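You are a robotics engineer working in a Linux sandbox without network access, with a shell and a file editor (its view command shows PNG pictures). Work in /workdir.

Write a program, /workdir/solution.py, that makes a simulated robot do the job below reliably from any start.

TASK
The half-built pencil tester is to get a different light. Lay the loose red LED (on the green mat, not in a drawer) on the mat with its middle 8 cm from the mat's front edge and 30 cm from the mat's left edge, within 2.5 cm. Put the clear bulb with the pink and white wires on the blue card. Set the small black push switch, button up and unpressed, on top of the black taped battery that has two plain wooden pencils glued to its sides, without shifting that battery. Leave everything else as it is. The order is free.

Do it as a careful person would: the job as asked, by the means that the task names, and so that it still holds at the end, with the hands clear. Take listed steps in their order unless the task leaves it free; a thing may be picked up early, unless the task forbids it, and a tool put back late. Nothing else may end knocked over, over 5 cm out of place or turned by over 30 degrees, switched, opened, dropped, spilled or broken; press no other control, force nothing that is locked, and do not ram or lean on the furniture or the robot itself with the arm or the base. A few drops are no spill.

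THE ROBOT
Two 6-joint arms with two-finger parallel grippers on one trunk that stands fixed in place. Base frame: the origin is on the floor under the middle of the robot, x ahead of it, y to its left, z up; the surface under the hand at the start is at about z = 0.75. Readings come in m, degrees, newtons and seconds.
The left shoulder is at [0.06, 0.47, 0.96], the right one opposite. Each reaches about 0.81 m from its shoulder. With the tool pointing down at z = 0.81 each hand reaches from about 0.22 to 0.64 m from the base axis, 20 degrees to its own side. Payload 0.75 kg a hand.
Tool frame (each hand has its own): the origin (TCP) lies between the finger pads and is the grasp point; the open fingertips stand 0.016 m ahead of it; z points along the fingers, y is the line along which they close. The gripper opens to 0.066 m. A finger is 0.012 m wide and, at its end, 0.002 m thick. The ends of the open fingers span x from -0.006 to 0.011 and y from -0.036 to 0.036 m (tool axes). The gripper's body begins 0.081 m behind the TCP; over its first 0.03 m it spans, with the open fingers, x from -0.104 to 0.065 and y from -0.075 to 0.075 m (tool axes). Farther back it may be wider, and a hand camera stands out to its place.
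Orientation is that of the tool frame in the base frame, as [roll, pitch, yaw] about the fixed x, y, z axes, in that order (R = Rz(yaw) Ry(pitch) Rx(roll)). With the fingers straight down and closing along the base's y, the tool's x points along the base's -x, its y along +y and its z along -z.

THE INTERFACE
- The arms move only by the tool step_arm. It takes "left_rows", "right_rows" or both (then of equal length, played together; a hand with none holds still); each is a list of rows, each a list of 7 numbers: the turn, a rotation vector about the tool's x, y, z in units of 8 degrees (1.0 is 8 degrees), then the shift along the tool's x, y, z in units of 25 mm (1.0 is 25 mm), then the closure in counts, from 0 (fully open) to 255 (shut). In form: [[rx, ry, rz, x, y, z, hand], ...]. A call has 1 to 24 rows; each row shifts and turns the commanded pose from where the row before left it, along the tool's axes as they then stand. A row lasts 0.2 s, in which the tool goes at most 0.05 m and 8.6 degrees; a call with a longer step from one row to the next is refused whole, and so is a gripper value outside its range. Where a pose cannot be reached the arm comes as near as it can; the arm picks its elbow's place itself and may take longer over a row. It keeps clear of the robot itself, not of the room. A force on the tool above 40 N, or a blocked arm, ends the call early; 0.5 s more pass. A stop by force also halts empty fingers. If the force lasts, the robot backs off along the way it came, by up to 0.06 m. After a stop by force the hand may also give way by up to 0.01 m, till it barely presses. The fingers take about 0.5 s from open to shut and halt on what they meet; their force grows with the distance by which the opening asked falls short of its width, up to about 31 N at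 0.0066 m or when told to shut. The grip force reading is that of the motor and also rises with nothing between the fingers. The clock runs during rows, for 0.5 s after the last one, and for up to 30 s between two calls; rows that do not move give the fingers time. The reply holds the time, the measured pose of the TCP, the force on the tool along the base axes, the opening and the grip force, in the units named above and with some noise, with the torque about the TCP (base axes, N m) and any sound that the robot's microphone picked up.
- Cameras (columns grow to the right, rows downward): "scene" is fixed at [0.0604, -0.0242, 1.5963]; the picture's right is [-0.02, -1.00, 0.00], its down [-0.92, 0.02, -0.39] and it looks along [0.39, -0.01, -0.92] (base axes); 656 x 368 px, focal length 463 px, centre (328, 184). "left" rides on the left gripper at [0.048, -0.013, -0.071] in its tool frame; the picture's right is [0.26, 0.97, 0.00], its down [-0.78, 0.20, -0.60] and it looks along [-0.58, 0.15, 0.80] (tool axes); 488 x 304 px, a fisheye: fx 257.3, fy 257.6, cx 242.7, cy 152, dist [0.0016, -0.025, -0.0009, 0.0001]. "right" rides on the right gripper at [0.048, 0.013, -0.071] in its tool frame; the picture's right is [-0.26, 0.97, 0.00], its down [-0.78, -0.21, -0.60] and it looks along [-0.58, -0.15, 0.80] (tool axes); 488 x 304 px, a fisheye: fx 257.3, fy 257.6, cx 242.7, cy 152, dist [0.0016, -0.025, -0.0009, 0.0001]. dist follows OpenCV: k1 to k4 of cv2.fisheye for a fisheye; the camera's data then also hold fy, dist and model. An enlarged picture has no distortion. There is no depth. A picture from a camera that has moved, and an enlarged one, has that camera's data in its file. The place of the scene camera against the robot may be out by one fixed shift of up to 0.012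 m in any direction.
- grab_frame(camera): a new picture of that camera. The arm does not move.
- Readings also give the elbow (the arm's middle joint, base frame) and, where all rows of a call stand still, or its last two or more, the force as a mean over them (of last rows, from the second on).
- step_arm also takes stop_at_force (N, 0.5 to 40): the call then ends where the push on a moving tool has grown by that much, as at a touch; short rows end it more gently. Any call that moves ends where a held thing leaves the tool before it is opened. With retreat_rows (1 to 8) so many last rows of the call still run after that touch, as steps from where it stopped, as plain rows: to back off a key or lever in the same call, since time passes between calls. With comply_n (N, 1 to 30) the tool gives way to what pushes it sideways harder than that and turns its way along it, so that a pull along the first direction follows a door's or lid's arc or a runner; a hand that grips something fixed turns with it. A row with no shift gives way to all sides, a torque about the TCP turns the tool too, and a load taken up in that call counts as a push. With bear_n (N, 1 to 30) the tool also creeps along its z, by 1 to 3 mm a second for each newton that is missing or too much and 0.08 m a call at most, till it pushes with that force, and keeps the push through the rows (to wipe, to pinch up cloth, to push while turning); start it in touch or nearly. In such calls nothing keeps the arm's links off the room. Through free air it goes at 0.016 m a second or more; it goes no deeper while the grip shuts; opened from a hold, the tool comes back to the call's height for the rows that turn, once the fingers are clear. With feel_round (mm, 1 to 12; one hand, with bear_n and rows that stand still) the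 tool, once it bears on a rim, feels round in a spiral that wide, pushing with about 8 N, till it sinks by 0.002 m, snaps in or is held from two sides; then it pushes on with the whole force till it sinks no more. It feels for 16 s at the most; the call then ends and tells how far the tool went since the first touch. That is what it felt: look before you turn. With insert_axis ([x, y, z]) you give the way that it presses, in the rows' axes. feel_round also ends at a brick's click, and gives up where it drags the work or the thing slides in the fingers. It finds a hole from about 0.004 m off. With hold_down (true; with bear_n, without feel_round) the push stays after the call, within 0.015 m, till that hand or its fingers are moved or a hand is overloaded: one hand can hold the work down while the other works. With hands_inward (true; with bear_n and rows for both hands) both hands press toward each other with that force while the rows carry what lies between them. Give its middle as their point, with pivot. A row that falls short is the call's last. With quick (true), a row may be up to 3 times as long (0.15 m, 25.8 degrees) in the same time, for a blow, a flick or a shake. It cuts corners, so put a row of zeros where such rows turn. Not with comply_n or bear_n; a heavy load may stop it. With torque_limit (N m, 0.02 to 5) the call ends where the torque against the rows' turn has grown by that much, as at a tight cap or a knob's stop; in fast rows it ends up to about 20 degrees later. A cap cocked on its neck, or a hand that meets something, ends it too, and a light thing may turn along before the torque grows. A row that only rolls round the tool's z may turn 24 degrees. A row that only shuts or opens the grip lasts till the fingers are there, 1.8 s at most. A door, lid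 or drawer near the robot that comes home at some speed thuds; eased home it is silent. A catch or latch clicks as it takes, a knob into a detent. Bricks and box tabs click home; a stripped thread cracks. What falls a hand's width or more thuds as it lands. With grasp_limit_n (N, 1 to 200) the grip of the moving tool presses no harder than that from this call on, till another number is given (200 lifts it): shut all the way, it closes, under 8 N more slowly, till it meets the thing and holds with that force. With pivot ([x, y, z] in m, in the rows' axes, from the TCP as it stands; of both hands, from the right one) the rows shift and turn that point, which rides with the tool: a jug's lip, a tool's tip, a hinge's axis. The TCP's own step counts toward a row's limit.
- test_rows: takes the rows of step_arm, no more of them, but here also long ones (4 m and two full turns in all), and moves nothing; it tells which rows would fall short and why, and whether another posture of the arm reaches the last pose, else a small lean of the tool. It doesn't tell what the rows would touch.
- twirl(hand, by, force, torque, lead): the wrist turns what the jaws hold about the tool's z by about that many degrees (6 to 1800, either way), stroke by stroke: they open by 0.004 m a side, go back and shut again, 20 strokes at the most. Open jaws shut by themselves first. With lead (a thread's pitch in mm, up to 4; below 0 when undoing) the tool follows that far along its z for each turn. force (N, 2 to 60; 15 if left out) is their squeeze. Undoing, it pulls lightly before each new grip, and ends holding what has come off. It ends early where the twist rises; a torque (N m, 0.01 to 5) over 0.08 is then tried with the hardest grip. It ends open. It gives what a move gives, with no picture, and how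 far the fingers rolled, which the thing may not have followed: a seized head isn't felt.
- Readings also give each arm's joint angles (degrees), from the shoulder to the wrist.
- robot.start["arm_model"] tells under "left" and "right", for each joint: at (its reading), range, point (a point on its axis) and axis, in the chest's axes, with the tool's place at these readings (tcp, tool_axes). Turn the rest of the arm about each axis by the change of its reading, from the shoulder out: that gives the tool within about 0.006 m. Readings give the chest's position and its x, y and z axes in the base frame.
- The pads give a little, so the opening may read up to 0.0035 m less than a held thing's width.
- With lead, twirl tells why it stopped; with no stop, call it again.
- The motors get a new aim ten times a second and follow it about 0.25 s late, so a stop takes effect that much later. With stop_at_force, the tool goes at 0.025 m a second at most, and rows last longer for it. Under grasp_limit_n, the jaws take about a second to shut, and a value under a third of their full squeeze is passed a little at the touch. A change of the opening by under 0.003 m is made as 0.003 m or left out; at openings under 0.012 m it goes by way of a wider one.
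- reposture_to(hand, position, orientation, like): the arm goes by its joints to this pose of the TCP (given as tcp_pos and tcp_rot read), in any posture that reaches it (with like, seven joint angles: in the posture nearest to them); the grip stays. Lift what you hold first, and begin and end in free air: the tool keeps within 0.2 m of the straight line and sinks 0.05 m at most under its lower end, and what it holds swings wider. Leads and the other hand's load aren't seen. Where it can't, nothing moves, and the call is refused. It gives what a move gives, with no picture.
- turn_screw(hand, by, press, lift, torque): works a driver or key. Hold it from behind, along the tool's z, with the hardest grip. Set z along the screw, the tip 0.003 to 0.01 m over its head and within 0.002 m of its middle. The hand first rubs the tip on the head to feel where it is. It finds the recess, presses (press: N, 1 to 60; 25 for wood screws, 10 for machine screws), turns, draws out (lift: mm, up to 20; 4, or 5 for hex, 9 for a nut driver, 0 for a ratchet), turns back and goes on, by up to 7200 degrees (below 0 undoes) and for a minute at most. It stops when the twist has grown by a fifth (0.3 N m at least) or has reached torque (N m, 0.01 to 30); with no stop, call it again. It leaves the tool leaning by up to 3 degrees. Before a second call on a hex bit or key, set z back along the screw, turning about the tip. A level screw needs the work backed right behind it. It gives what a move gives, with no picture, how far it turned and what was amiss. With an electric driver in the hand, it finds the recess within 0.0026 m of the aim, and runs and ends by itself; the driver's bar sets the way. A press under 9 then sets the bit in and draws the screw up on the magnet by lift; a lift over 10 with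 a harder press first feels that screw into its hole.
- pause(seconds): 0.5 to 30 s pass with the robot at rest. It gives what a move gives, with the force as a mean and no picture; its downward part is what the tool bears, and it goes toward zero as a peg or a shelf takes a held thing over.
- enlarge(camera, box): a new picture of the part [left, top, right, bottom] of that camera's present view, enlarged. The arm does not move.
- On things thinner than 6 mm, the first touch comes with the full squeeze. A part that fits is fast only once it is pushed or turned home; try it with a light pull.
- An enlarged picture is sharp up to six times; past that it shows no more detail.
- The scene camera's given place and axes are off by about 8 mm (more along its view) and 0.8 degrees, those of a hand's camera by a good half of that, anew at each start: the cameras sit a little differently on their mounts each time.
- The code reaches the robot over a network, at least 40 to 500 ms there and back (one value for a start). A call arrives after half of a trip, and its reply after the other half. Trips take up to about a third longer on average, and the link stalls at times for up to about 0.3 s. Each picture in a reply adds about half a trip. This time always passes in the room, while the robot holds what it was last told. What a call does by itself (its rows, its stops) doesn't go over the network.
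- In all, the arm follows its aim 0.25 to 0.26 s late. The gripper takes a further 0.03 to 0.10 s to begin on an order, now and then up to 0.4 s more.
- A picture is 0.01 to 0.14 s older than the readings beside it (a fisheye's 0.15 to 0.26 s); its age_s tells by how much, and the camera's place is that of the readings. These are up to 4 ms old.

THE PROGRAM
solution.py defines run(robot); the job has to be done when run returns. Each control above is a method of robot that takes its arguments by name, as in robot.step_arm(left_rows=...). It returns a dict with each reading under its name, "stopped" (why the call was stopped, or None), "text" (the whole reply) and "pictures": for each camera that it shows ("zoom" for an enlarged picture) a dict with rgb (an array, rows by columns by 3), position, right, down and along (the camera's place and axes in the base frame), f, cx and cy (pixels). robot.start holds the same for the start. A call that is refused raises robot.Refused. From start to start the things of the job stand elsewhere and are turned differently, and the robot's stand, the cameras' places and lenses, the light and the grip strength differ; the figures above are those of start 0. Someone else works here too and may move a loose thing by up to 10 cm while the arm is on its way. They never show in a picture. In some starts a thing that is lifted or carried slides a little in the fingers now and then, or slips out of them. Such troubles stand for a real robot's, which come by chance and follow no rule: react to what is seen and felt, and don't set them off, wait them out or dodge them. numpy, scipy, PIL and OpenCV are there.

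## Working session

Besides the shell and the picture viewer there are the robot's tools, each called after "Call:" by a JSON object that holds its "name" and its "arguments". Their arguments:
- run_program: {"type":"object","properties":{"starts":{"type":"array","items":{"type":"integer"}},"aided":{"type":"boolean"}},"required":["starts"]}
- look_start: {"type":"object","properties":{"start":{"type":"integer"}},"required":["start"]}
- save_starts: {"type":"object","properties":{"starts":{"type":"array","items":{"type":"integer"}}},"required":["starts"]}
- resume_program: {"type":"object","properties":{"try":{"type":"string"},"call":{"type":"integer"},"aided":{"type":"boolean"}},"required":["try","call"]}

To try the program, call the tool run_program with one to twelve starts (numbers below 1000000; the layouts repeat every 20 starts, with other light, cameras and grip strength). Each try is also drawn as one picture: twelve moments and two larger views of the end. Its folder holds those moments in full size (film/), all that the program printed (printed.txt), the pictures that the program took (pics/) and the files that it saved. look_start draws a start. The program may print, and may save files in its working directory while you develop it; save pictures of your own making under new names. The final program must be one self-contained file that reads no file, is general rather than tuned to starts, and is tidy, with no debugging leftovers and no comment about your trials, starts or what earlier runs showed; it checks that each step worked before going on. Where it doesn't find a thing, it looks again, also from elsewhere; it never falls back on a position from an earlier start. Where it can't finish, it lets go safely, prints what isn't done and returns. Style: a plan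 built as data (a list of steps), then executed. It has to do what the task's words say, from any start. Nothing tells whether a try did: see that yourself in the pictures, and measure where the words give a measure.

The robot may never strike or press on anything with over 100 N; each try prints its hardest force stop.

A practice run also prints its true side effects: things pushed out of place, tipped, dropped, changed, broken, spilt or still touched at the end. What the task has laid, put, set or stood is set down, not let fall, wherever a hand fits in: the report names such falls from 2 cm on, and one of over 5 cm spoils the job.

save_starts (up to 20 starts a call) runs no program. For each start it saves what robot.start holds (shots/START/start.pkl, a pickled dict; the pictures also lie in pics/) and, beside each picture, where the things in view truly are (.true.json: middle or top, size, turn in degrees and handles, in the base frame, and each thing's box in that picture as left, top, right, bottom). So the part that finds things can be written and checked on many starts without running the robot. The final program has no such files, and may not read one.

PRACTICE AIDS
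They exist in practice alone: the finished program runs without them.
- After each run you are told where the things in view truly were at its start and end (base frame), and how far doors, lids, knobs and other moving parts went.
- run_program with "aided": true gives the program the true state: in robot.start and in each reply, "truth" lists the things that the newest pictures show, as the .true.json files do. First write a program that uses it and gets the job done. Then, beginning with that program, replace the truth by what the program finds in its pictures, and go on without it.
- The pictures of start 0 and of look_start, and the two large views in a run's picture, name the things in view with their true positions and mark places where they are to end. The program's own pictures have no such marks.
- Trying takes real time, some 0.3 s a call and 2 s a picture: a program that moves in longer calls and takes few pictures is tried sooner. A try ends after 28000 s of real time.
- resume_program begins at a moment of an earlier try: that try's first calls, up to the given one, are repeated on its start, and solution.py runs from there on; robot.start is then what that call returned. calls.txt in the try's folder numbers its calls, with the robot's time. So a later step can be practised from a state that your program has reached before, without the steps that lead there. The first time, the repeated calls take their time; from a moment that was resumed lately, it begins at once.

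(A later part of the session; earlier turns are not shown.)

```bash
cd /workdir && ls -la . parts dev runs && cat parts/a_head.py parts/b_view.py
```

```text
.:
total 64
drwxr-xr-x  9 agent agent  4096 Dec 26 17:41 .
drwxr-xr-x 22 root  root   4096 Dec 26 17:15 ..
drwxr-xr-x  2 agent agent  4096 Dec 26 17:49 dev
drwxr-xr-x  2 agent agent  4096 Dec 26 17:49 parts
drwxr-xr-x  2 agent agent  4096 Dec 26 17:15 pics
drwxr-xr-x 15 agent agent  4096 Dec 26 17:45 runs
drwxr-xr-x 22 agent agent  4096 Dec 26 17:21 shots
-rw-r--r--  1 agent agent 27133 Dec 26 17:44 solution.py
drwxr-xr-x  3 agent agent  4096 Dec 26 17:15 start0
drwxr-xr-x  2 agent agent  4096 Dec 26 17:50 v

dev:
total 53156
drwxr-xr-x 2 agent agent     4096 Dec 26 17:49 .
drwxr-xr-x 9 agent agent     4096 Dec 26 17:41 ..
-rw-r--r-- 1 agent agent     1141 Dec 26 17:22 base.py
-rw-r--r-- 1 agent agent     1843 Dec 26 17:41 collect.py
-rw-r--r-- 1 agent agent      374 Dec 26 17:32 fine.py
-rw-r--r-- 1 agent agent     1008 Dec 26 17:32 fine2.py
-rw-r--r-- 1 agent agent     1341 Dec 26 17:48 fr2.py
-rw-r--r-- 1 agent agent     1742 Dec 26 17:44 fric.py
-rw-r--r-- 1 agent agent      461 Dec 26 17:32 fz.py
-rw-r--r-- 1 agent agent     4883 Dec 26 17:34 geo.py
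-rw-r--r-- 1 agent agent     1114 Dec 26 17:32 kin.py
-rw-r--r-- 1 agent agent     1121 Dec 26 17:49 load.py
-rw-r--r-- 1 agent agent      714 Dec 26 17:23 mont.py
-rw-r--r-- 1 agent agent      602 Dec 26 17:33 t1.py
-rw-r--r-- 1 agent agent     1625 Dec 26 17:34 t2.py
-rw-r--r-- 1 agent agent     2602 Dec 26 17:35 t3.py
-rw-r--r-- 1 agent agent      570 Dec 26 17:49 t4.py
-rw-r--r-- 1 agent agent     1770 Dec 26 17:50 t5.py
-rw-r--r-- 1 agent agent      710 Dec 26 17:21 tab.py
-rw-r--r-- 1 agent agent 54346366 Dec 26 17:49 tiles.pkl

parts:
total 44
drwxr-xr-x 2 agent agent  4096 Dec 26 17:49 .
drwxr-xr-x 9 agent agent  4096 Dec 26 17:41 ..
-rw-r--r-- 1 agent agent  2548 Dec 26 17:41 a_head.py
-rw-r--r-- 1 agent agent  9334 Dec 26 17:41 b_view.py
-rw-r--r-- 1 agent agent 13509 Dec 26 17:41 c_arm.py
-rw-r--r-- 1 agent agent   938 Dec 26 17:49 d_map.py

runs:
total 60
drwxr-xr-x 15 agent agent 4096 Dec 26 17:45 .
drwxr-xr-x  9 agent agent 4096 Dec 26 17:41 ..
drwxr-xr-x  4 agent agent 4096 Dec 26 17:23 002_start0
drwxr-xr-x  4 agent agent 4096 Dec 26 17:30 003_start1
drwxr-xr-x  4 agent agent 4096 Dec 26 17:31 003_start2
drwxr-xr-x  4 agent agent 4096 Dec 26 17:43 004_start1
drwxr-xr-x  4 agent agent 4096 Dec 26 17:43 004_start5
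drwxr-xr-x  4 agent agent 4096 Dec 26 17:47 005_start10
drwxr-xr-x  4 agent agent 4096 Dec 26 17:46 005_start15
drwxr-xr-x  4 agent agent 4096 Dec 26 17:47 005_start17
drwxr-xr-x  4 agent agent 4096 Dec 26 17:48 005_start3
drwxr-xr-x  4 agent agent 4096 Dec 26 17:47 005_start4
drwxr-xr-x  4 agent agent 4096 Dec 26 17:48 005_start6
drwxr-xr-x  4 agent agent 4096 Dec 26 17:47 005_start8
drwxr-xr-x  4 agent agent 4096 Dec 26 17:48 005_start9
"""Moves the LED, the wired bulb and the push switch of the pencil tester to their places.

All planning is done in the mat frame: its origin is the mat's front left corner, x runs to the
back, y to the left and z up. The grid printed on the mat tells where each camera truly is, so
the fingertips are steered by what the hand cameras see rather than by the motors' readings.
"""
from dataclasses import dataclass
from itertools import product

import cv2
import numpy as np
from scipy import ndimage
from scipy.spatial.transform import Rotation

MAT_DEPTH, MAT_WIDTH = 0.45, 0.60
GRID_ORIGIN = np.array([0.01, -0.01])   # where the bold lines start, mat frame
GRID_PITCH = 0.05
TABLE_Z = 0.753                         # first guess of the mat's top, base frame

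TIP = np.array([0.0033, 0.0, 0.016])    # middle between the fingertips' edges, tool frame
TIP_HALF_WIDTH = 0.00485
FULL_OPENING = 0.066
FINGERS_DOWN = np.diag([-1.0, 1.0, -1.0])


class Trouble(Exception):
    """A step did not work out."""


# ---------------------------------------------------------------- geometry

def pose(rotation=None, position=(0.0, 0.0, 0.0)):
    matrix = np.eye(4)
    if rotation is not None:
        matrix[:3, :3] = rotation
    matrix[:3, 3] = position
    return matrix


def turn(vector):
    return Rotation.from_rotvec(vector).as_matrix()


def turn_between(first, second):
    """Rotation vector, in the outer frame, that takes one pose's axes to another's."""
    return Rotation.from_matrix(second[:3, :3] @ first[:3, :3].T).as_rotvec()


def spin(angle):
    """Rotation in the plane."""
    return np.array([[np.cos(angle), -np.sin(angle)], [np.sin(angle), np.cos(angle)]])


def heading(vector):
    return np.arctan2(vector[1], vector[0])


def wrap(angle, period=2 * np.pi):
    return (angle + period / 2) % period - period / 2


def unit(vectors):
    return vectors / np.maximum(np.linalg.norm(vectors, axis=-1, keepdims=True), 1e-12)


def lattice(*axes):
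    return np.stack(np.meshgrid(*axes, indexing="ij"), -1).reshape(-1, len(axes))


def lifted(matrix, height):
    return pose(position=(0, 0, height)) @ matrix


def hit_plane(camera, rays, height=0.0):
    """Where rays (camera axes) from a camera pose meet a level plane."""
    ways = rays @ camera[:3, :3].T
    return camera[:3, 3] + ways * (height - camera[2, 3]) / np.minimum(ways[..., 2:], -1e-3)


def on_mat(points, margin=0.0):
    x, y = points[..., 0], points[..., 1]
    return (x > margin) & (x < MAT_DEPTH - margin) & (y < -margin) & (y > margin - MAT_WIDTH)


# ---------------------------------------------------------------- cameras and the mat's grid

class View:
    """A picture with its lens; `given` is the camera's stated pose, `pose` the one believed."""

    def __init__(self, picture):
        self.rgb = picture["rgb"]
        self.focal = np.array([picture["f"], picture.get("fy", picture["f"])])
        self.centre = np.array([picture["cx"], picture["cy"]]) - 0.5
        self.fisheye = picture["dist"] if picture.get("model") == "fisheye" else None
        axes = np.column_stack([picture["right"], picture["down"], picture["along"]])
        self.given = pose(Rotation.from_matrix(axes).as_matrix(), picture["position"])
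        self.pose = self.given
        self.size = np.array(self.rgb.shape[1::-1])

    def _bend(self, angle):
        return angle * np.polyval([*self.fisheye[::-1], 1.0], angle ** 2)

    def pixels(self, points):
        local = (np.asarray(points, float) - self.pose[:3, 3]) @ self.pose[:3, :3]
        across, along = local[..., :2], local[..., 2:]
        if self.fisheye is None:
            return self.centre + self.focal * across / np.maximum(along, 1e-4)
        angle = np.arctan2(np.linalg.norm(across, axis=-1, keepdims=True), along)
        return self.centre + self.focal * unit(across) * self._bend(np.minimum(angle, 1.5))

    def rays(self, pixels):
        across = (np.asarray(pixels, float) - self.centre) / self.focal
        if self.fisheye is None:
            return unit(np.concatenate([across, np.ones_like(across[..., :1])], -1))
        angles = np.linspace(0, 1.5, 600)
        radius = np.linalg.norm(across, axis=-1, keepdims=True)
        angle = np.interp(radius, self._bend(angles), angles)
        return np.concatenate([unit(across) * np.sin(angle), np.cos(angle)], -1)


def is_green(rgb):
    red, green, blue = np.moveaxis(rgb.astype(np.float32), -1, 0)
    return (green > 1.45 * red) & (green > blue) & (green > 35)


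def line_rays(view):
    """Rays to points on the bold yellow lines, and to one pixel along and across from each."""
    rgb = view.rgb.astype(np.float32)
    light = cv2.GaussianBlur(rgb.max(2), (0, 0), 4) + 10
    yellow = (np.minimum(rgb[..., 0], rgb[..., 1]) - rgb[..., 2]) / light
    du, dv, duu, duv, dvv = (ndimage.gaussian_filter(yellow, 1.3, order=order)
                             for order in ((0, 1), (1, 0), (0, 2), (1, 1), (2, 0)))
    mean, spread = (duu + dvv) / 2, np.hypot((duu - dvv) / 2, duv)
    ridge = spread - mean
    angle = 0.5 * np.arctan2(2 * duv, duu - dvv)
    along = np.stack([np.cos(angle), np.sin(angle)], -1)
    across = np.stack([-along[..., 1], along[..., 0]], -1)
    offset = (du * across[..., 0] + dv * across[..., 1]) / np.maximum(ridge, 1e-6)
    found = ((ridge > 0.028) & (np.abs(mean + spread) < 0.25 * ridge) & (np.abs(offset) < 0.55)
             & is_green(cv2.medianBlur(view.rgb, 15)))
    found[:3] = found[-3:] = found[:, :3] = found[:, -3:] = False
    points = np.argwhere(found)[:, ::-1] + across[found] * offset[found][:, None]
    return view.rays(np.stack([points, points + along[found], points + across[found]]))


def _sort_lines(camera, rays):
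    """Per line point: its place, the axis that its line fixes, a pixel's size, and if usable."""
    point, along, across = hit_plane(camera, rays)
    run = np.abs(along - point)
    axis, each = (run[:, 0] > run[:, 1]).astype(int), np.arange(len(point))
    pixel = np.abs(across - point)[each, axis] + 1e-6
    usable = (run[each, axis] < 0.35 * run[each, 1 - axis]) & (pixel < 0.003)
    return point, axis, pixel, usable & (rays[0] @ camera[2, :3] < -0.25)


def search_grid(camera, rays, tilt, rise):
    """The camera pose, within a tilt and a rise of a guess, in which the lines fall into step."""
    rays = rays[:, ::max(1, rays.shape[1] // 400)]
    _, axis, pixel, usable = _sort_lines(camera, rays)
    usable &= pixel < 0.0016
    turns = turn(lattice(*[np.linspace(-tilt, tilt, 13)] * 3))
    ways = np.einsum("kij,nj->kni", turns, rays[0, usable] @ camera[:3, :3].T)
    slopes = ways[..., :2] / -np.minimum(ways[..., 2:], -1e-3)
    best, best_score = camera, 0.0
    for height in camera[2, 3] + np.linspace(-rise, rise, 11):
        places = camera[:2, 3] - GRID_ORIGIN + slopes * height
        waves = np.stack([np.exp(2j * np.pi / GRID_PITCH * places[:, axis[usable] == k, k]).sum(1)
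                          for k in (0, 1)], 1)
        scores = np.abs(waves).sum(1)
        k = scores.argmax()
        if scores[k] > best_score:
            place = camera[:2, 3] - np.angle(waves[k]) * GRID_PITCH / (2 * np.pi)
            best, best_score = pose(turns[k] @ camera[:3, :3], [*place, height]), scores[k]
    return best


def fit_grid(camera, rays):
    """Refines a camera pose on the grid lines; None where they do not pin it down."""
    if rays.shape[1] < 200:
        return None
    each = np.arange(rays.shape[1])
    for reach in (0.008, 0.005, 0.003, 0.0015, 0, 0, 0):
        point, axis, pixel, usable = _sort_lines(camera, rays)
        miss = wrap((point[:, :2] - GRID_ORIGIN)[each, axis], GRID_PITCH) / pixel
        arm = point - camera[:3, 3]
        by_shift = np.zeros_like(point)
        by_shift[each, axis] = 1
        by_shift[:, 2] = -arm[each, axis] / np.minimum(arm[:, 2], -1e-3)
        slope = np.hstack([by_shift, np.cross(arm, by_shift)]) / pixel[:, None]
        weight = usable / (1 + (miss / np.maximum(reach / pixel, 0.8)) ** 2) ** 2
        normal = slope.T @ (slope * weight[:, None]) + np.diag([2500.0] * 3 + [100.0] * 3)
        step = -np.linalg.solve(normal, slope.T @ (weight * miss))
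        camera = pose(turn(step[3:]) @ camera[:3, :3], camera[:3, 3] + step[:3])
    agree = usable & (np.abs(miss) < 1)
    doubt = np.sqrt(np.diag(np.linalg.inv(normal))[:3]).max()
    share = min(agree[axis == k].sum() / max(40, usable[axis == k].sum()) for k in (0, 1))
    return camera if share > 0.45 and doubt < 0.0008 else None


def anchor_on_edges(view, camera):
    """Shifts a pose that fits the grid by whole squares till the mat's outline fits as well."""
    rgb = cv2.medianBlur(view.rgb, 5)[::3, ::3].astype(np.float32)
    pixels = np.stack(np.meshgrid(*(np.arange(0, n, 3) for n in view.size)), -1)
    points = hit_plane(camera, view.rays(pixels))[..., :2]
    green = points[is_green(rgb)]
    wood = points[(rgb[..., 0] > 1.1 * rgb[..., 1]) & (rgb[..., 1] > 1.1 * rgb[..., 2])
                  & (rgb[..., 0] > 50)]
    shifts = GRID_PITCH * lattice(*[np.arange(-6, 7)] * 2)
    scores = [on_mat(green + shift).sum() - on_mat(wood + shift).sum()
              - 100 * np.linalg.norm(shift) for shift in shifts]
    return pose(position=[*shifts[np.argmax(scores)], 0]) @ camera


class SceneCamera:
    """The fixed camera. It finds the mat and takes sharp pictures of parts of it."""

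    def __init__(self, robot):
        self.robot = robot
        self.whole = View(robot.grab_frame(camera="scene")["pictures"]["scene"])
        green = ndimage.binary_opening(is_green(cv2.medianBlur(self.whole.rgb, 5)), np.ones((5, 5)))
        labels, count = ndimage.label(green)
        if count == 0:
            raise Trouble("the mat is not in view")
        mat = np.argwhere(labels == np.bincount(labels[green]).argmax())[:, ::-1]
        self.first_tiles = self._tiles(mat)
        rays = np.concatenate([line_rays(tile) for tile in self.first_tiles], 1)
        point, along, _ = hit_plane(self.whole.given, rays, TABLE_Z)
        yaw = np.angle(np.exp(4j * heading((along - point).T)).sum()) / 4
        middle = hit_plane(self.whole.given, self.whole.rays(mat.mean(0)), TABLE_Z)
        guess = (pose(position=[MAT_DEPTH / 2, -MAT_WIDTH / 2, 0]) @ pose(turn([0, 0, -yaw]))
                 @ pose(position=-middle) @ self.whole.given)
        camera = fit_grid(search_grid(guess, rays, np.radians(2), 0.035), rays)
        if camera is None:
            raise Trouble("the mat's grid cannot be made out")
        camera = anchor_on_edges(self.whole, camera)
        for view in [self.whole, *self.first_tiles]:
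            view.pose = camera
        level = turn([0, 0, turn_between(self.whole.given, camera)[2]])
        shift = camera[:3, 3] - level @ self.whole.given[:3, 3]
        self.base = pose(level, [*shift[:2], -TABLE_Z])

    def _enlarge(self, corner, size):
        corner = np.clip(corner, 0, self.whole.size - size)
        box = [int(value) for value in (*corner, *(corner + size))]
        view = View(self.robot.enlarge(camera="scene", box=box)["pictures"]["zoom"])
        view.pose = self.whole.pose
        return view

    def _tiles(self, pixels):
        """Enlarged pictures that between them hold all these pixels."""
        size = self.whole.size // 4
        pixels = pixels[((pixels >= 0) & (pixels < self.whole.size)).all(1)]
        if len(pixels) == 0:
            return []
        low = pixels.min(0)
        cells = np.unique((pixels - low) // (size - 6), axis=0)
        return [self._enlarge(low + cell * (size - 6) - 3, size) for cell in cells]

    def survey(self):
        points = lattice(np.linspace(0, MAT_DEPTH, 46), np.linspace(-MAT_WIDTH, 0, 61), [0])
        return self._tiles(self.whole.pixels(points))

    def close_up(self, place):
        size = self.whole.size // 5
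        return self._enlarge(self.whole.pixels([*place[:2], 0]) - size / 2, size)
```

```bash
cd /workdir && cat parts/c_arm.py parts/d_map.py dev/load.py dev/collect.py
```

```text
# ---------------------------------------------------------------- arms

JOINTS = [0, 1, 3, 4, 5, 6]
# How far a joint's command must lead it (degrees) to move it down and to move it up its range.
FRICTION = np.radians([[-0.16, -1.6, -0.48, -0.25, -0.2, -0.15],
                       [0.14, 0.62, 0.45, 0.25, 0.2, 0.15]])


class Chain:
    """Kinematics of one arm, from the base frame to the fingertips, as its motors read."""

    def __init__(self, start, side):
        model = start["arm_model"][side]
        self.home = np.radians(model["at"])[JOINTS]
        self.limits = np.radians(model["range"])[JOINTS]
        self.points = np.array(model["point"])[JOINTS] + start["chest position"]
        axes = unit(np.array(model["axis"])[JOINTS])
        self.axes, self.crosses = axes, np.cross(np.eye(3), axes[:, None])
        tool = Rotation.from_matrix(np.transpose(model["tool_axes"])).as_matrix()
        self.tip = pose(tool, start[side + "_tcp_pos"]) @ pose(position=TIP)

    def _frames(self, joints):
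        frames = [np.eye(4)]
        for cross, point, angle in zip(self.crosses, self.points, joints - self.home):
            rotation = np.eye(3) + np.sin(angle) * cross + (1 - np.cos(angle)) * cross @ cross
            frames.append(frames[-1] @ pose(rotation, point - rotation @ point))
        return np.array(frames)

    def forward(self, joints):
        return self._frames(joints)[-1] @ self.tip

    def inverse(self, goal, joints):
        """The joint angles near the given ones that reach a pose, or None."""
        for _ in range(25):
            frames = self._frames(joints)
            tip = frames[-1] @ self.tip
            miss = np.r_[goal[:3, 3] - tip[:3, 3], turn_between(tip, goal)]
            if np.abs(miss).max() < 1e-6:
                return joints
            axes = np.einsum("nij,nj->ni", frames[:-1, :3, :3], self.axes)
            points = np.einsum("nij,nj->ni", frames[:-1, :3, :3], self.points) + frames[:-1, :3, 3]
            slope = np.hstack([np.cross(axes, tip[:3, 3] - points), axes])
            step = slope @ np.linalg.solve(slope.T @ slope + 1e-7 * np.eye(6), miss)
            joints = joints + step * min(1.0, 0.5 / np.abs(step).max())
        return None

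    def posture(self, goal):
        """The elbow-up posture for a pose if it leaves every joint some play, or None."""
        wrist = goal[:3, 3] - self.points[1]
        wrist = wrist - goal[:3, 2] * np.linalg.norm(self.tip[:3, 3] - self.points[4])
        if np.linalg.norm(wrist) > 0.61:
            return None
        swing = wrap(heading(wrist) - heading(self.points[4] - self.points[1]))
        joints = self.home.copy()
        joints[0] += swing * self.axes[0, 2]
        roll = wrap(heading(goal[:2, 1]) - heading(self.tip[:2, 1]) - swing)
        joints[5] += roll * np.sign(self.axes[5, 2])
        joints = self.inverse(goal, joints)
        if joints is None:
            return None
        joints[5] = wrap(joints[5])
        play = np.minimum(joints - self.limits[:, 0], self.limits[:, 1] - joints)
        fine = (play > np.radians([5, 4, 18, 90, 10, 8])).all() and joints[4] > np.radians(12)
        return joints if fine else None


def finger_outline(opening):
    """Points round the outline of both fingertips (tip frame), each with a neighbour along it."""
    points = []
    for side in (-1, 1):
        back = np.array([-TIP_HALF_WIDTH, side * (opening / 2 - 0.00015), 0])
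        front = back * [-1, 1, 1]
        outer = front + [0, side * 0.0015, 0]
        corners = [back + 0.012 * np.array([-0.354, side * 0.086, -1]), back, front, outer,
                   outer + 0.006 * np.array([0.221, side * 0.42, -1])]
        for first, second, count in zip(corners, corners[1:], (10, 12, 3, 8)):
            for share in (np.arange(count) + 0.5) / count:
                points.append([first + (second - first) * s for s in (share, share + 0.01 * side)])
    return np.array(points)


class Hand:
    """One arm with its gripper and camera. Poses are those of the fingertips in the mat frame."""

    def __init__(self, robot, side, start):
        self.robot, self.side = robot, side
        self.chain = Chain(start, side)
        self.lead = FRICTION.copy()
        self.grip = 0.0
        self._read(start)
        self.command = self.reading
        self.stated_mount = np.linalg.inv(self.reading) @ View(start["pictures"][side]).given
        self.mount = None
        self.set_base(np.eye(4))

    def set_base(self, base):
        self.level, self.tilt, self.shift = base[:3, :3], base[:3, :3], base[:3, 3]

    def _true(self, reading):
        return pose(self.tilt @ reading[:3, :3], self.level @ reading[:3, 3] + self.shift)

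    def _as_read(self, true):
        return pose(self.tilt.T @ true[:3, :3], self.level.T @ (true[:3, 3] - self.shift))

    def _read(self, reply):
        axes = Rotation.from_euler("xyz", reply[self.side + "_tcp_rot"], degrees=True).as_matrix()
        self.reading = pose(axes, reply[self.side + "_tcp_pos"]) @ pose(position=TIP)
        rounded = np.radians(reply[self.side + "_joint angles"])[JOINTS]
        exact = self.chain.inverse(self.reading, rounded)
        self.joints = rounded if exact is None else exact
        self.opening = reply[self.side + "_opening"]
        self.squeeze = reply[self.side + "_grip_force"]

    @property
    def pose(self):
        return self._true(self.reading)

    def posture(self, goal):
        return self.chain.posture(self._as_read(goal))

    # -- moving

    def _play(self, commands, **options):
        """Sends the arm through commanded poses, one row for each or more where they are far."""
        rows, to_tool, at = [], pose(position=-TIP), self.command
        for command in commands:
            step = np.linalg.inv(at @ to_tool) @ command @ to_tool
            vector = Rotation.from_matrix(step[:3, :3]).as_rotvec()
            parts = int(max(np.linalg.norm(step[:3, 3]) / 0.048,
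                            np.linalg.norm(vector) / np.radians(8.4))) + 1
            for part in range(parts):
                shift = turn(-vector * part / parts) @ step[:3, 3] / parts
                rows.append([*np.degrees(vector) / parts / 8, *shift / 0.025, self.grip])
            at = command
        for first in range(0, len(rows), 24):
            chunk = np.array(rows[first:first + 24]).tolist()
            reply = self.robot.step_arm(**{self.side + "_rows": chunk}, **options)
            self._read(reply)
            if reply["stopped"]:
                self.command = self.reading
                raise Trouble(f"the {self.side} arm was stopped: {reply['stopped']}")
        self.command = at

    def move(self, *goals, pace=0.02, learn=True):
        """Goes straight through poses; each joint's command leads it by its friction."""
        joints, at = self.joints, self.reading
        aim = self.chain.inverse(self.command, joints)
        aim = joints if aim is None else aim
        commands, ways = [], np.zeros(6, int)
        for goal in map(self._as_read, goals):
            end = self.chain.posture(goal)
            if end is None:
                raise Trouble(f"the {self.side} arm cannot reach there")
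            vector, shift = turn_between(at, goal), goal[:3, 3] - at[:3, 3]
            roll = np.array([0, 0, np.sign(self.chain.axes[5, 2]) * (end[5] - joints[5])
                             + self.chain.axes[0, 2] * (end[0] - joints[0])])
            if np.linalg.norm(vector) < 1 and abs(roll[2]) < 2:
                roll[2] = 0
            vector = turn_between(pose(turn(roll)) @ at, goal)
            length = max(np.linalg.norm(shift) / pace,
                         (np.linalg.norm(vector) + abs(roll[2])) / np.radians(6))
            count = int(length) + 1 + (length > 0.5)
            for share in 1 - (1 - np.arange(1, count + 1) / count) ** 1.3:
                axes = turn(roll * (share - 1)) @ turn(vector * share) @ turn(roll) @ at[:3, :3]
                wanted = self.chain.inverse(pose(axes, at[:3, 3] + shift * share), joints)
                if wanted is None:
                    raise Trouble(f"the {self.side} arm cannot get there")
                moves = np.abs(wanted - joints) > np.radians([0.03, 0.03, 0.05, 0.1, 0.08, 0.2])
                ways = np.where(moves, np.sign(wanted - joints), ways).astype(int)
                aim = np.where(moves, wanted + np.where(ways > 0, *self.lead[::-1]), aim)
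                joints = np.where(moves, wanted, joints)
                commands.append(self.chain.forward(aim))
            at = goal
        self._play(commands)
        if learn:
            for joint in np.flatnonzero(ways):
                way = int(ways[joint] > 0)
                change = 0.7 * (aim[joint] - self.joints[joint] - self.lead[way, joint])
                self.lead[way, joint] += change
                self.lead[1 - way, joint] += 0.3 * change
            self.lead = np.clip(self.lead, FRICTION - np.radians(0.7), FRICTION + np.radians(0.7))

    def miss(self, goal):
        """How far the tips are from a pose, with a degree counted as a millimetre."""
        return max(np.linalg.norm(goal[:3, 3] - self.pose[:3, 3]),
                   np.degrees(np.linalg.norm(turn_between(self.pose, goal))) / 1000)

    def settle(self, goal, within=0.0008):
        """Moves to a pose and trims what friction leaves over."""
        for _ in range(6):
            if self.miss(goal) < within:
                break
            self.move(goal)

    def swing(self, reading):
        """Goes by its joints to a pose (base frame) high above the table."""
        joints = self.chain.posture(reading)
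        if joints is None:
            raise Trouble(f"the {self.side} arm cannot reach there")
        tool = reading @ pose(position=-TIP)
        self._read(self.robot.reposture_to(
            hand=self.side, position=tool[:3, 3].tolist(),
            orientation=Rotation.from_matrix(tool[:3, :3]).as_euler("xyz", degrees=True).tolist(),
            like=np.degrees(np.insert(joints, 2, 0)).tolist()))
        self.command = reading

    def park(self):
        self.swing(pose(FINGERS_DOWN, [0.27, 0.56 if self.side == "left" else -0.52, 0.96]))

    def set_opening(self, opening, **options):
        self.grip = float(np.clip(255 * (1 - opening / FULL_OPENING), 0, 255))
        self._play([self.command] * 2, **options)

    # -- seeing

    def _enlarge(self, whole, points):
        pixels = whole.pixels(points)
        low = np.clip(pixels.min(0), 0, whole.size - 20)
        high = np.clip(pixels.max(0), low + 20, whole.size)
        reply = self.robot.enlarge(camera=self.side, box=[int(value) for value in (*low, *high)])
        return View(reply["pictures"]["zoom"])

    def calibrate(self):
        """Finds how the camera sits on the gripper from the outline of the fingertips."""
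        self.set_opening(0.044)
        self._read(self.robot.pause(seconds=0.5))
        whole = View(self.robot.grab_frame(camera=self.side)["pictures"][self.side])
        whole.pose = self.stated_mount
        view = self._enlarge(whole, lattice([-0.024, 0.02], [-0.042, 0.042], [0]))
        view.pose = self.stated_mount
        outline, light = finger_outline(self.opening), np.log(view.rgb[..., 1] + np.float32(8))
        shift = np.zeros(3)
        for step, count, blur in ((0.0012, 9, 3.5), (0.0004, 4, 1.6), (0.00012, 4, 0.9)):
            span = np.arange(-count, count + 1) * step
            shifts = shift + lattice(span, span, span * 2.5) @ self.stated_mount[:3, :3].T
            pixels = view.pixels(outline - shifts[:, None, None])
            outward = unit(pixels[:, :, 1] - pixels[:, :, 0])[..., ::-1] * [1, -1] * blur
            smooth = cv2.GaussianBlur(light, (0, 0), blur)
            outside, inside = (ndimage.map_coordinates(
                smooth, (pixels[:, :, 0] + side * outward).T[::-1], order=1, mode="nearest")
                for side in (1, -1))
            contrast = np.clip(outside - inside, -0.5, 0.6)
            best = contrast.mean(0).argmax()
            shift = shifts[best]
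        if np.mean(contrast[:, best] > 0.12) < 0.75:
            raise Trouble(f"the {self.side} camera does not make out its fingertips")
        self.mount = pose(position=shift) @ self.stated_mount

    def look(self, first=False):
        """Takes a picture and learns from the grid in it where the hand truly is."""
        view = View(self.robot.grab_frame(camera=self.side)["pictures"][self.side])
        self.reading = view.given @ np.linalg.inv(self.stated_mount)
        guess, rays = self.pose @ self.mount, line_rays(view)
        camera = None if first else fit_grid(guess, rays)
        if camera is None and rays.shape[1]:
            camera = fit_grid(search_grid(guess, rays, np.radians(9), 0.02), rays)
        if camera is None:
            raise Trouble(f"the {self.side} camera does not make out the mat's grid")
        view.pose = anchor_on_edges(view, camera) if first else camera
        true = view.pose @ np.linalg.inv(self.mount)
        self.tilt = true[:3, :3] @ self.reading[:3, :3].T
        self.shift = true[:3, 3] - self.level @ self.reading[:3, 3]
        return view

    def close_up(self, whole, place, radius):
        """An enlarged picture of what lies round a place that `whole` has just shown."""
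        view = self._enlarge(whole, np.array(place) + lattice(*[[-radius, radius]] * 2, [0]))
        view.pose = self._true(view.given @ np.linalg.inv(self.stated_mount)) @ self.mount
        return view


# ---------------------------------------------------------------- finding the things

class Map:
    """Pictures from one camera position, laid flat on the mat. Rows run along x, columns along y."""

    def __init__(self, views, low=(0.0, -MAT_WIDTH), high=(MAT_DEPTH, 0.0), cell=0.0005):
        self.low, self.cell, self.eye = np.array(low), cell, views[0].pose[:3, 3]
        axes = [np.arange(a, b, cell) for a, b in zip(low, high)]
        self.points = np.stack(np.meshgrid(*axes, [0.0], indexing="ij"), -1)[:, :, 0]
        self.rgb = np.zeros((*self.points.shape[:2], 3), np.uint8)
        self.seen = np.zeros(self.points.shape[:2], bool)
        for view in views:
            pixels = view.pixels(self.points).astype(np.float32)
            inside = ((pixels >= 1) & (pixels <= view.size - 2)).all(-1)
            self.rgb[inside] = cv2.remap(view.rgb, pixels, None, cv2.INTER_LINEAR)[inside]
            self.seen |= inside
import json,glob,numpy as np,os,sys
from PIL import Image
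def pic(f):
    d=json.load(open(f[:-4]+'.json'));d={k:(np.array(v) if isinstance(v,list) else v) for k,v in d.items()}
    d['rgb']=np.array(Image.open(f).convert('RGB'));return d
class Replay:
    def __init__(s,run):
        s.f=[f for f in sorted(glob.glob(run+'/pics/*.png')) if not os.path.basename(f).startswith('000')]
    def grab_frame(s,camera): return {'pictures':{camera:pic(s.f.pop(0))}}
    def enlarge(s,camera,box): return {'pictures':{'zoom':pic(s.f.pop(0))}}
def lib():
    import types
    m=types.ModuleType('m');sys.modules['m']=m
    exec(''.join(open(f).read() for f in sorted(glob.glob('/workdir/parts/*.py'))),m.__dict__);return m
def truth(s):
    th={}
    for c in ['scene','left','right']:
        for t in json.load(open(f'/workdir/shots/{s%20}/pics/000_{c}.true.json'))['things']:
            th.setdefault(t['name']+(' top' if 'top' in t else ''),t)
    m=th['craft mat top']['top'];org=np.array([m[0]+0.075-0.225,m[1]+0.3,0.753])
    return {k:(np.array(t['centre'])-org,t.get('yaw')) for k,t in th.items() if 'centre' in t},org
import pickle
def tool(xy,z,yaw,lean=0):
    return pose(turn([0,0,yaw])@FINGERS_DOWN@turn([0,lean,0]),[*xy,z])
def run(robot):
    np.set_printoptions(precision=2,suppress=True,linewidth=200)
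    st=robot.start
    H={s:Hand(robot,s,st) for s in('left','right')}
    for h in H.values():
        h.park(); print('park',(h.reading[:3,3]-h.command[:3,3])*1000,np.degrees(turn_between(h.command,h.reading)))
    sc=SceneCamera(robot)
    mat=[t for t in st['truth'] if t['name']=='craft mat' and 'top' in t][0]['top']
    org=np.array([mat[0]+0.075-0.225,mat[1]+0.3,0.753])
    print('base err',(sc.base@[*org,1])[:3]*1000,np.degrees(turn_between(np.eye(4),sc.base)),len(sc.first_tiles))
    out={'tiles':sc.first_tiles,'org':org,'whole':sc.whole,'hand':[]}
    for s,h in H.items():
        h.set_base(sc.base)
        P=tool((0.12,-0.13 if s=='left' else -0.40),0.13,0)
        h.swing(h._as_read(P))
        h.calibrate(); print(s,'mount',(h.mount-h.stated_mount)[:3,3]*1000)
        v=h.look(True); print('shift',(h.shift+org)*1000,np.degrees(turn_between(np.eye(4),pose(h.tilt))))
        out['hand'].append(v)
        xy=(0.04,-0.22) if s=='left' else (0.16,-0.42)
        for z,yaw,lean in((0.03,0.5,0),(0.008,0.5,0),(0.002,0.5,0),(-0.003,0.5,0)):
            G=tool(xy,z,yaw,lean)
            E=[]
            for i in range(4 if z>0 else 2):
                h.move(G,learn=z>0);E.append((h.pose-G)[:3,3]*1000)
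                if h.miss(G)<0.0006:break
            v=h.look()
            print(z,np.array(E).round(1).tolist(),'true',(h.pose-G)[:3,3]*1000,np.degrees(turn_between(G,h.pose)),'shift',(h.shift+org)*1000)
        print(np.degrees(h.lead))
        h.move(tool(xy,0.12,0.5));h.park()
    pickle.dump({k:([x.__dict__ for x in v] if isinstance(v,list) else getattr(v,'__dict__',v)) for k,v in out.items()},open('log.pkl','wb'))
```

```bash
cd /workdir && ls runs/002_start0/pics | head -60; cat dev/t5.py dev/t4.py dev/mont.py; python3 - <<'E'
import json
d=json.load(open('/workdir/shots/0/pics/000_scene.true.json'))
for t in d['things']: print(t)
E
```

```text
000_left.json
000_left.png
000_right.json
000_right.png
000_scene.json
000_scene.png
003_scene.json
003_scene.png
004_zoom.json
004_zoom.png
005_zoom.json
005_zoom.png
006_zoom.json
006_zoom.png
008_right.json
008_right.png
009_zoom.json
009_zoom.png
012_right.json
012_right.png
013_zoom.json
013_zoom.png
015_right.json
015_right.png
016_zoom.json
016_zoom.png
020_left.json
020_left.png
021_zoom.json
021_zoom.png
025_left.json
025_left.png
import sys,pickle;sys.path.insert(0,'dev')
from load import *
import cv2
L=lib();T,org=truth(0);P='runs/002_start0/pics/'
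B=L.pose(position=-org)
def fit(f,tilt):
    v=L.View(pic(P+f));r=L.line_rays(v);v.pose=L.fit_grid(L.search_grid(B@v.given,r,np.radians(tilt),0.02),r);return v
def zoom(w,f):
    z=L.View(pic(P+f));z.pose=w.pose@np.linalg.inv(w.given)@z.given;return z
a=zoom(fit('012_right.png',9),'013_zoom.png');Z=[L.View(pic(P+f'00{i}_zoom.png')) for i in(4,5,6)];r=np.concatenate([L.line_rays(z) for z in Z],1);cam=L.anchor_on_edges(L.View(pic(P+'003_scene.png')),L.fit_grid(L.search_grid(B@Z[0].given,r,0.03,0.03),r));b=Z[1];b.pose=cam
c=zoom(fit('008_right.png',9),'009_zoom.png');d=zoom(fit('020_left.png',9),'021_zoom.png');e=Z[2];e.pose=cam
def crop(v,c,yaw,x0,x1,y0,y1,z,res=0.0001):
    X,Y=np.meshgrid(np.arange(x0,x1,res),np.arange(y1,y0,-res));p=np.stack([X,Y],-1)@L.spin(np.radians(yaw)).T+c[:2]
    im=cv2.remap(v.rgb,v.pixels(np.dstack([p,np.full_like(X,z)])).astype(np.float32),None,cv2.INTER_CUBIC)
    for x in np.arange(np.ceil(x0*100),x1*100):
        for y in np.arange(np.ceil(y0*100),y1*100): cv2.drawMarker(im,(int(round((x/100-x0)/res)),int(round((y1-y/100)/res))),(255,0,255) if x or y else (0,0,255),cv2.MARKER_CROSS,7)
    print(L.spin(-np.radians(yaw))@(v.pose[:2,3]-c[:2])/v.pose[2,3],im.shape)
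    return im
w=np.array([0.524,-0.166,0])-org;s=T['push switch'][0];l=T['led'][0]
r1=np.hstack([crop(v,w,124,-0.075,0.015,-0.045,0.01,0.001) for v in(a,b)])
r2=np.hstack([crop(c,s,-63,-0.02,0.02,-0.018,0.018,0.0),crop(b,s,-63,-0.02,0.02,-0.018,0.018,0.0),crop(d,l,-90,-0.021,0.021,-0.018,0.018,0.0025),crop(e,T['taped battery'][0],9,-0.03,0.03,-0.018,0.018,0.018)])
Image.fromarray(np.vstack([r1[:,:1800],r2[:,:1800]])).save('v/a.png')
import sys,pickle;sys.path.insert(0,'dev')
from load import *
L=lib();ims=[];D={}
for run in sorted(glob.glob('runs/00[45]_*')):
    s=int(run.split('start')[1]);sc=L.SceneCamera(Replay(run));T,org=truth(s)
    D[s]=[v.__dict__ for v in sc.first_tiles]
    c=np.array([0.245,-0.33]) if s!=5 else np.array([0.245,-0.27])
    m=L.Map(sc.first_tiles,c-[0.075,0.12],c+[0.075,0.14],0.0004)
    ims.append(m.rgb[::-1,::-1][:375,:650])
pickle.dump(D,open('dev/tiles.pkl','wb'));print(list(D))
Image.fromarray(np.vstack([np.hstack(ims[i:i+3]) for i in(0,3,6)])).save('v/a.png')
import sys
from PIL import Image, ImageDraw
def mont(out,files,cols=3,w=None):
    ims=[Image.open(f).convert('RGB') for f in files]
    if w: ims=[i.resize((w,int(i.height*w/i.width)),Image.LANCZOS) for i in ims]
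    W=max(i.width for i in ims)
    rows=[ims[i:i+cols] for i in range(0,len(ims),cols)]
    H=[max(i.height for i in r) for r in rows]
    M=Image.new('RGB',(W*cols,sum(H)));y=0;k=0
    for r,h in zip(rows,H):
        for j,i in enumerate(r):
            M.paste(i,(j*W,y)); ImageDraw.Draw(M).text((j*W+3,y+2),'/'.join(files[k].split('/')[-3:]),fill=(255,255,0));k+=1
        y+=h
    M.save(out)
if __name__=='__main__':
    mont(sys.argv[1],sys.argv[4:],int(sys.argv[2]),int(sys.argv[3]) or None)
{'name': 'push switch', 'centre': [0.513, -0.117, 0.756], 'size': [0.031, 0.013, 0.006], 'yaw': -63.0, 'tilt': 0, 'foot_top_z': [0.753, 0.759], 'box': [363, 131, 377, 139]}
{'name': 'taped battery', 'centre': [0.477, 0.023, 0.762], 'size': [0.027, 0.018, 0.049], 'yaw': -81.0, 'tilt': 90, 'foot_top_z': [0.753, 0.771], 'box': [293, 138, 310, 165]}
{'name': 'release card', 'centre': [0.37, -0.19, 0.753], 'size': [0.11, 0.06, 0.001], 'yaw': -90.0, 'tilt': 0, 'foot_top_z': [0.753, 0.754], 'box': [383, 185, 443, 216]}
{'name': 'led', 'centre': [0.368, 0.18, 0.756], 'size': [0.036, 0.005, 0.006], 'yaw': -90.0, 'tilt': 2, 'foot_top_z': [0.753, 0.76]}
{'name': 'craft mat', 'top': [0.424, -0.045, 0.753], 'size': [0.32, 0.18], 'yaw': -90.0}
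{'name': 'pencil', 'centre': [0.423, -0.29, 0.756], 'size': [0.172, 0.008, 0.007], 'yaw': -2.0, 'tilt': 0, 'foot_top_z': [0.753, 0.76], 'box': [455, 135, 468, 216]}
{'name': 'pencil', 'centre': [0.428, -0.32, 0.756], 'size': [0.172, 0.008, 0.007], 'yaw': 2.0, 'tilt': 0, 'foot_top_z': [0.753, 0.76], 'box': [468, 140, 486, 213]}
{'name': 'wire', 'centre': [0.505, -0.203, 0.754], 'corners': [[0.521, -0.173, 0.755], [0.521, -0.173, 0.755], [0.509, -0.235, 0.753], [0.51, -0.237, 0.753]], 'top_z': 0.755}
{'name': 'brass wool tin', 'centre': [0.47, -0.376, 0.766], 'size': [0.06, 0.06, 0.032], 'yaw': -90.0, 'tilt': 0, 'foot_top_z': [0.75, 0.782], 'box': [484, 133, 519, 166]}
{'name': 'glued pencil', 'centre': [0.46, 0.038, 0.762], 'size': [0.168, 0.008, 0.007], 'yaw': 9.0, 'tilt': 90, 'foot_top_z': [0.758, 0.766], 'box': [289, 128, 302, 199]}
{'name': 'wire', 'centre': [0.469, 0.025, 0.772], 'corners': [[0.505, 0.039, 0.768], [0.504, 0.04, 0.771], [0.445, 0.016, 0.771], [0.448, 0.009, 0.771]], 'top_z': 0.773, 'box': [292, 137, 308, 164]}
{'name': 'craft mat', 'centre': [0.499, -0.045, 0.751], 'size': [0.6, 0.45, 0.003], 'yaw': -90.0, 'tilt': 0, 'foot_top_z': [0.75, 0.753], 'box': [175, 50, 500, 256]}
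{'name': 'glued pencil', 'centre': [0.464, 0.003, 0.762], 'size': [0.165, 0.008, 0.007], 'yaw': 9.0, 'tilt': 90, 'foot_top_z': [0.758, 0.766], 'box': [304, 122, 320, 196]}
{'name': 'battery clip', 'centre': [0.503, 0.027, 0.762], 'size': [0.025, 0.013, 0.005], 'yaw': -81.0, 'tilt': 90, 'foot_top_z': [0.756, 0.768]}
{'name': 'wire', 'centre': [0.517, 0.109, 0.756], 'corners': [[0.543, 0.178, 0.754], [0.543, 0.178, 0.754], [0.504, 0.04, 0.767], [0.504, 0.04, 0.767]], 'top_z': 0.767}
{'name': 'finished pencil tester', 'centre': [0.491, 0.331, 0.762], 'size': [0.041, 0.15, 0.024], 'yaw': -15.0, 'tilt': 0, 'foot_top_z': [0.75, 0.774], 'box': [119, 146, 180, 167]}
```

View /workdir/start0/pics/000_scene.png

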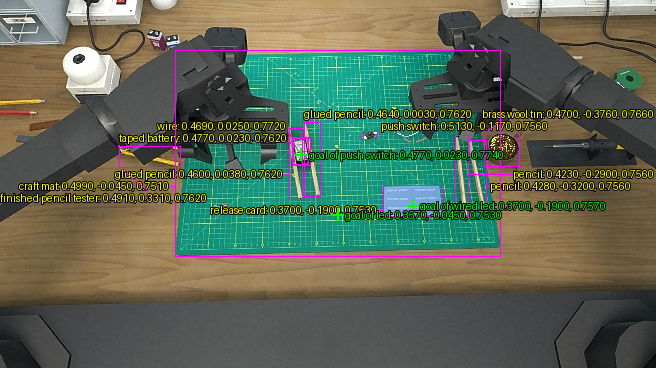

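```bash
cd /workdir && P=runs/002_start0/pics; python3 dev/mont.py v/a.png 3 600 $P/009_zoom.png $P/013_zoom.png $P/021_zoom.png $P/004_zoom.png $P/005_zoom.png $P/006_zoom.png && echo ok
```

```text
ok
```

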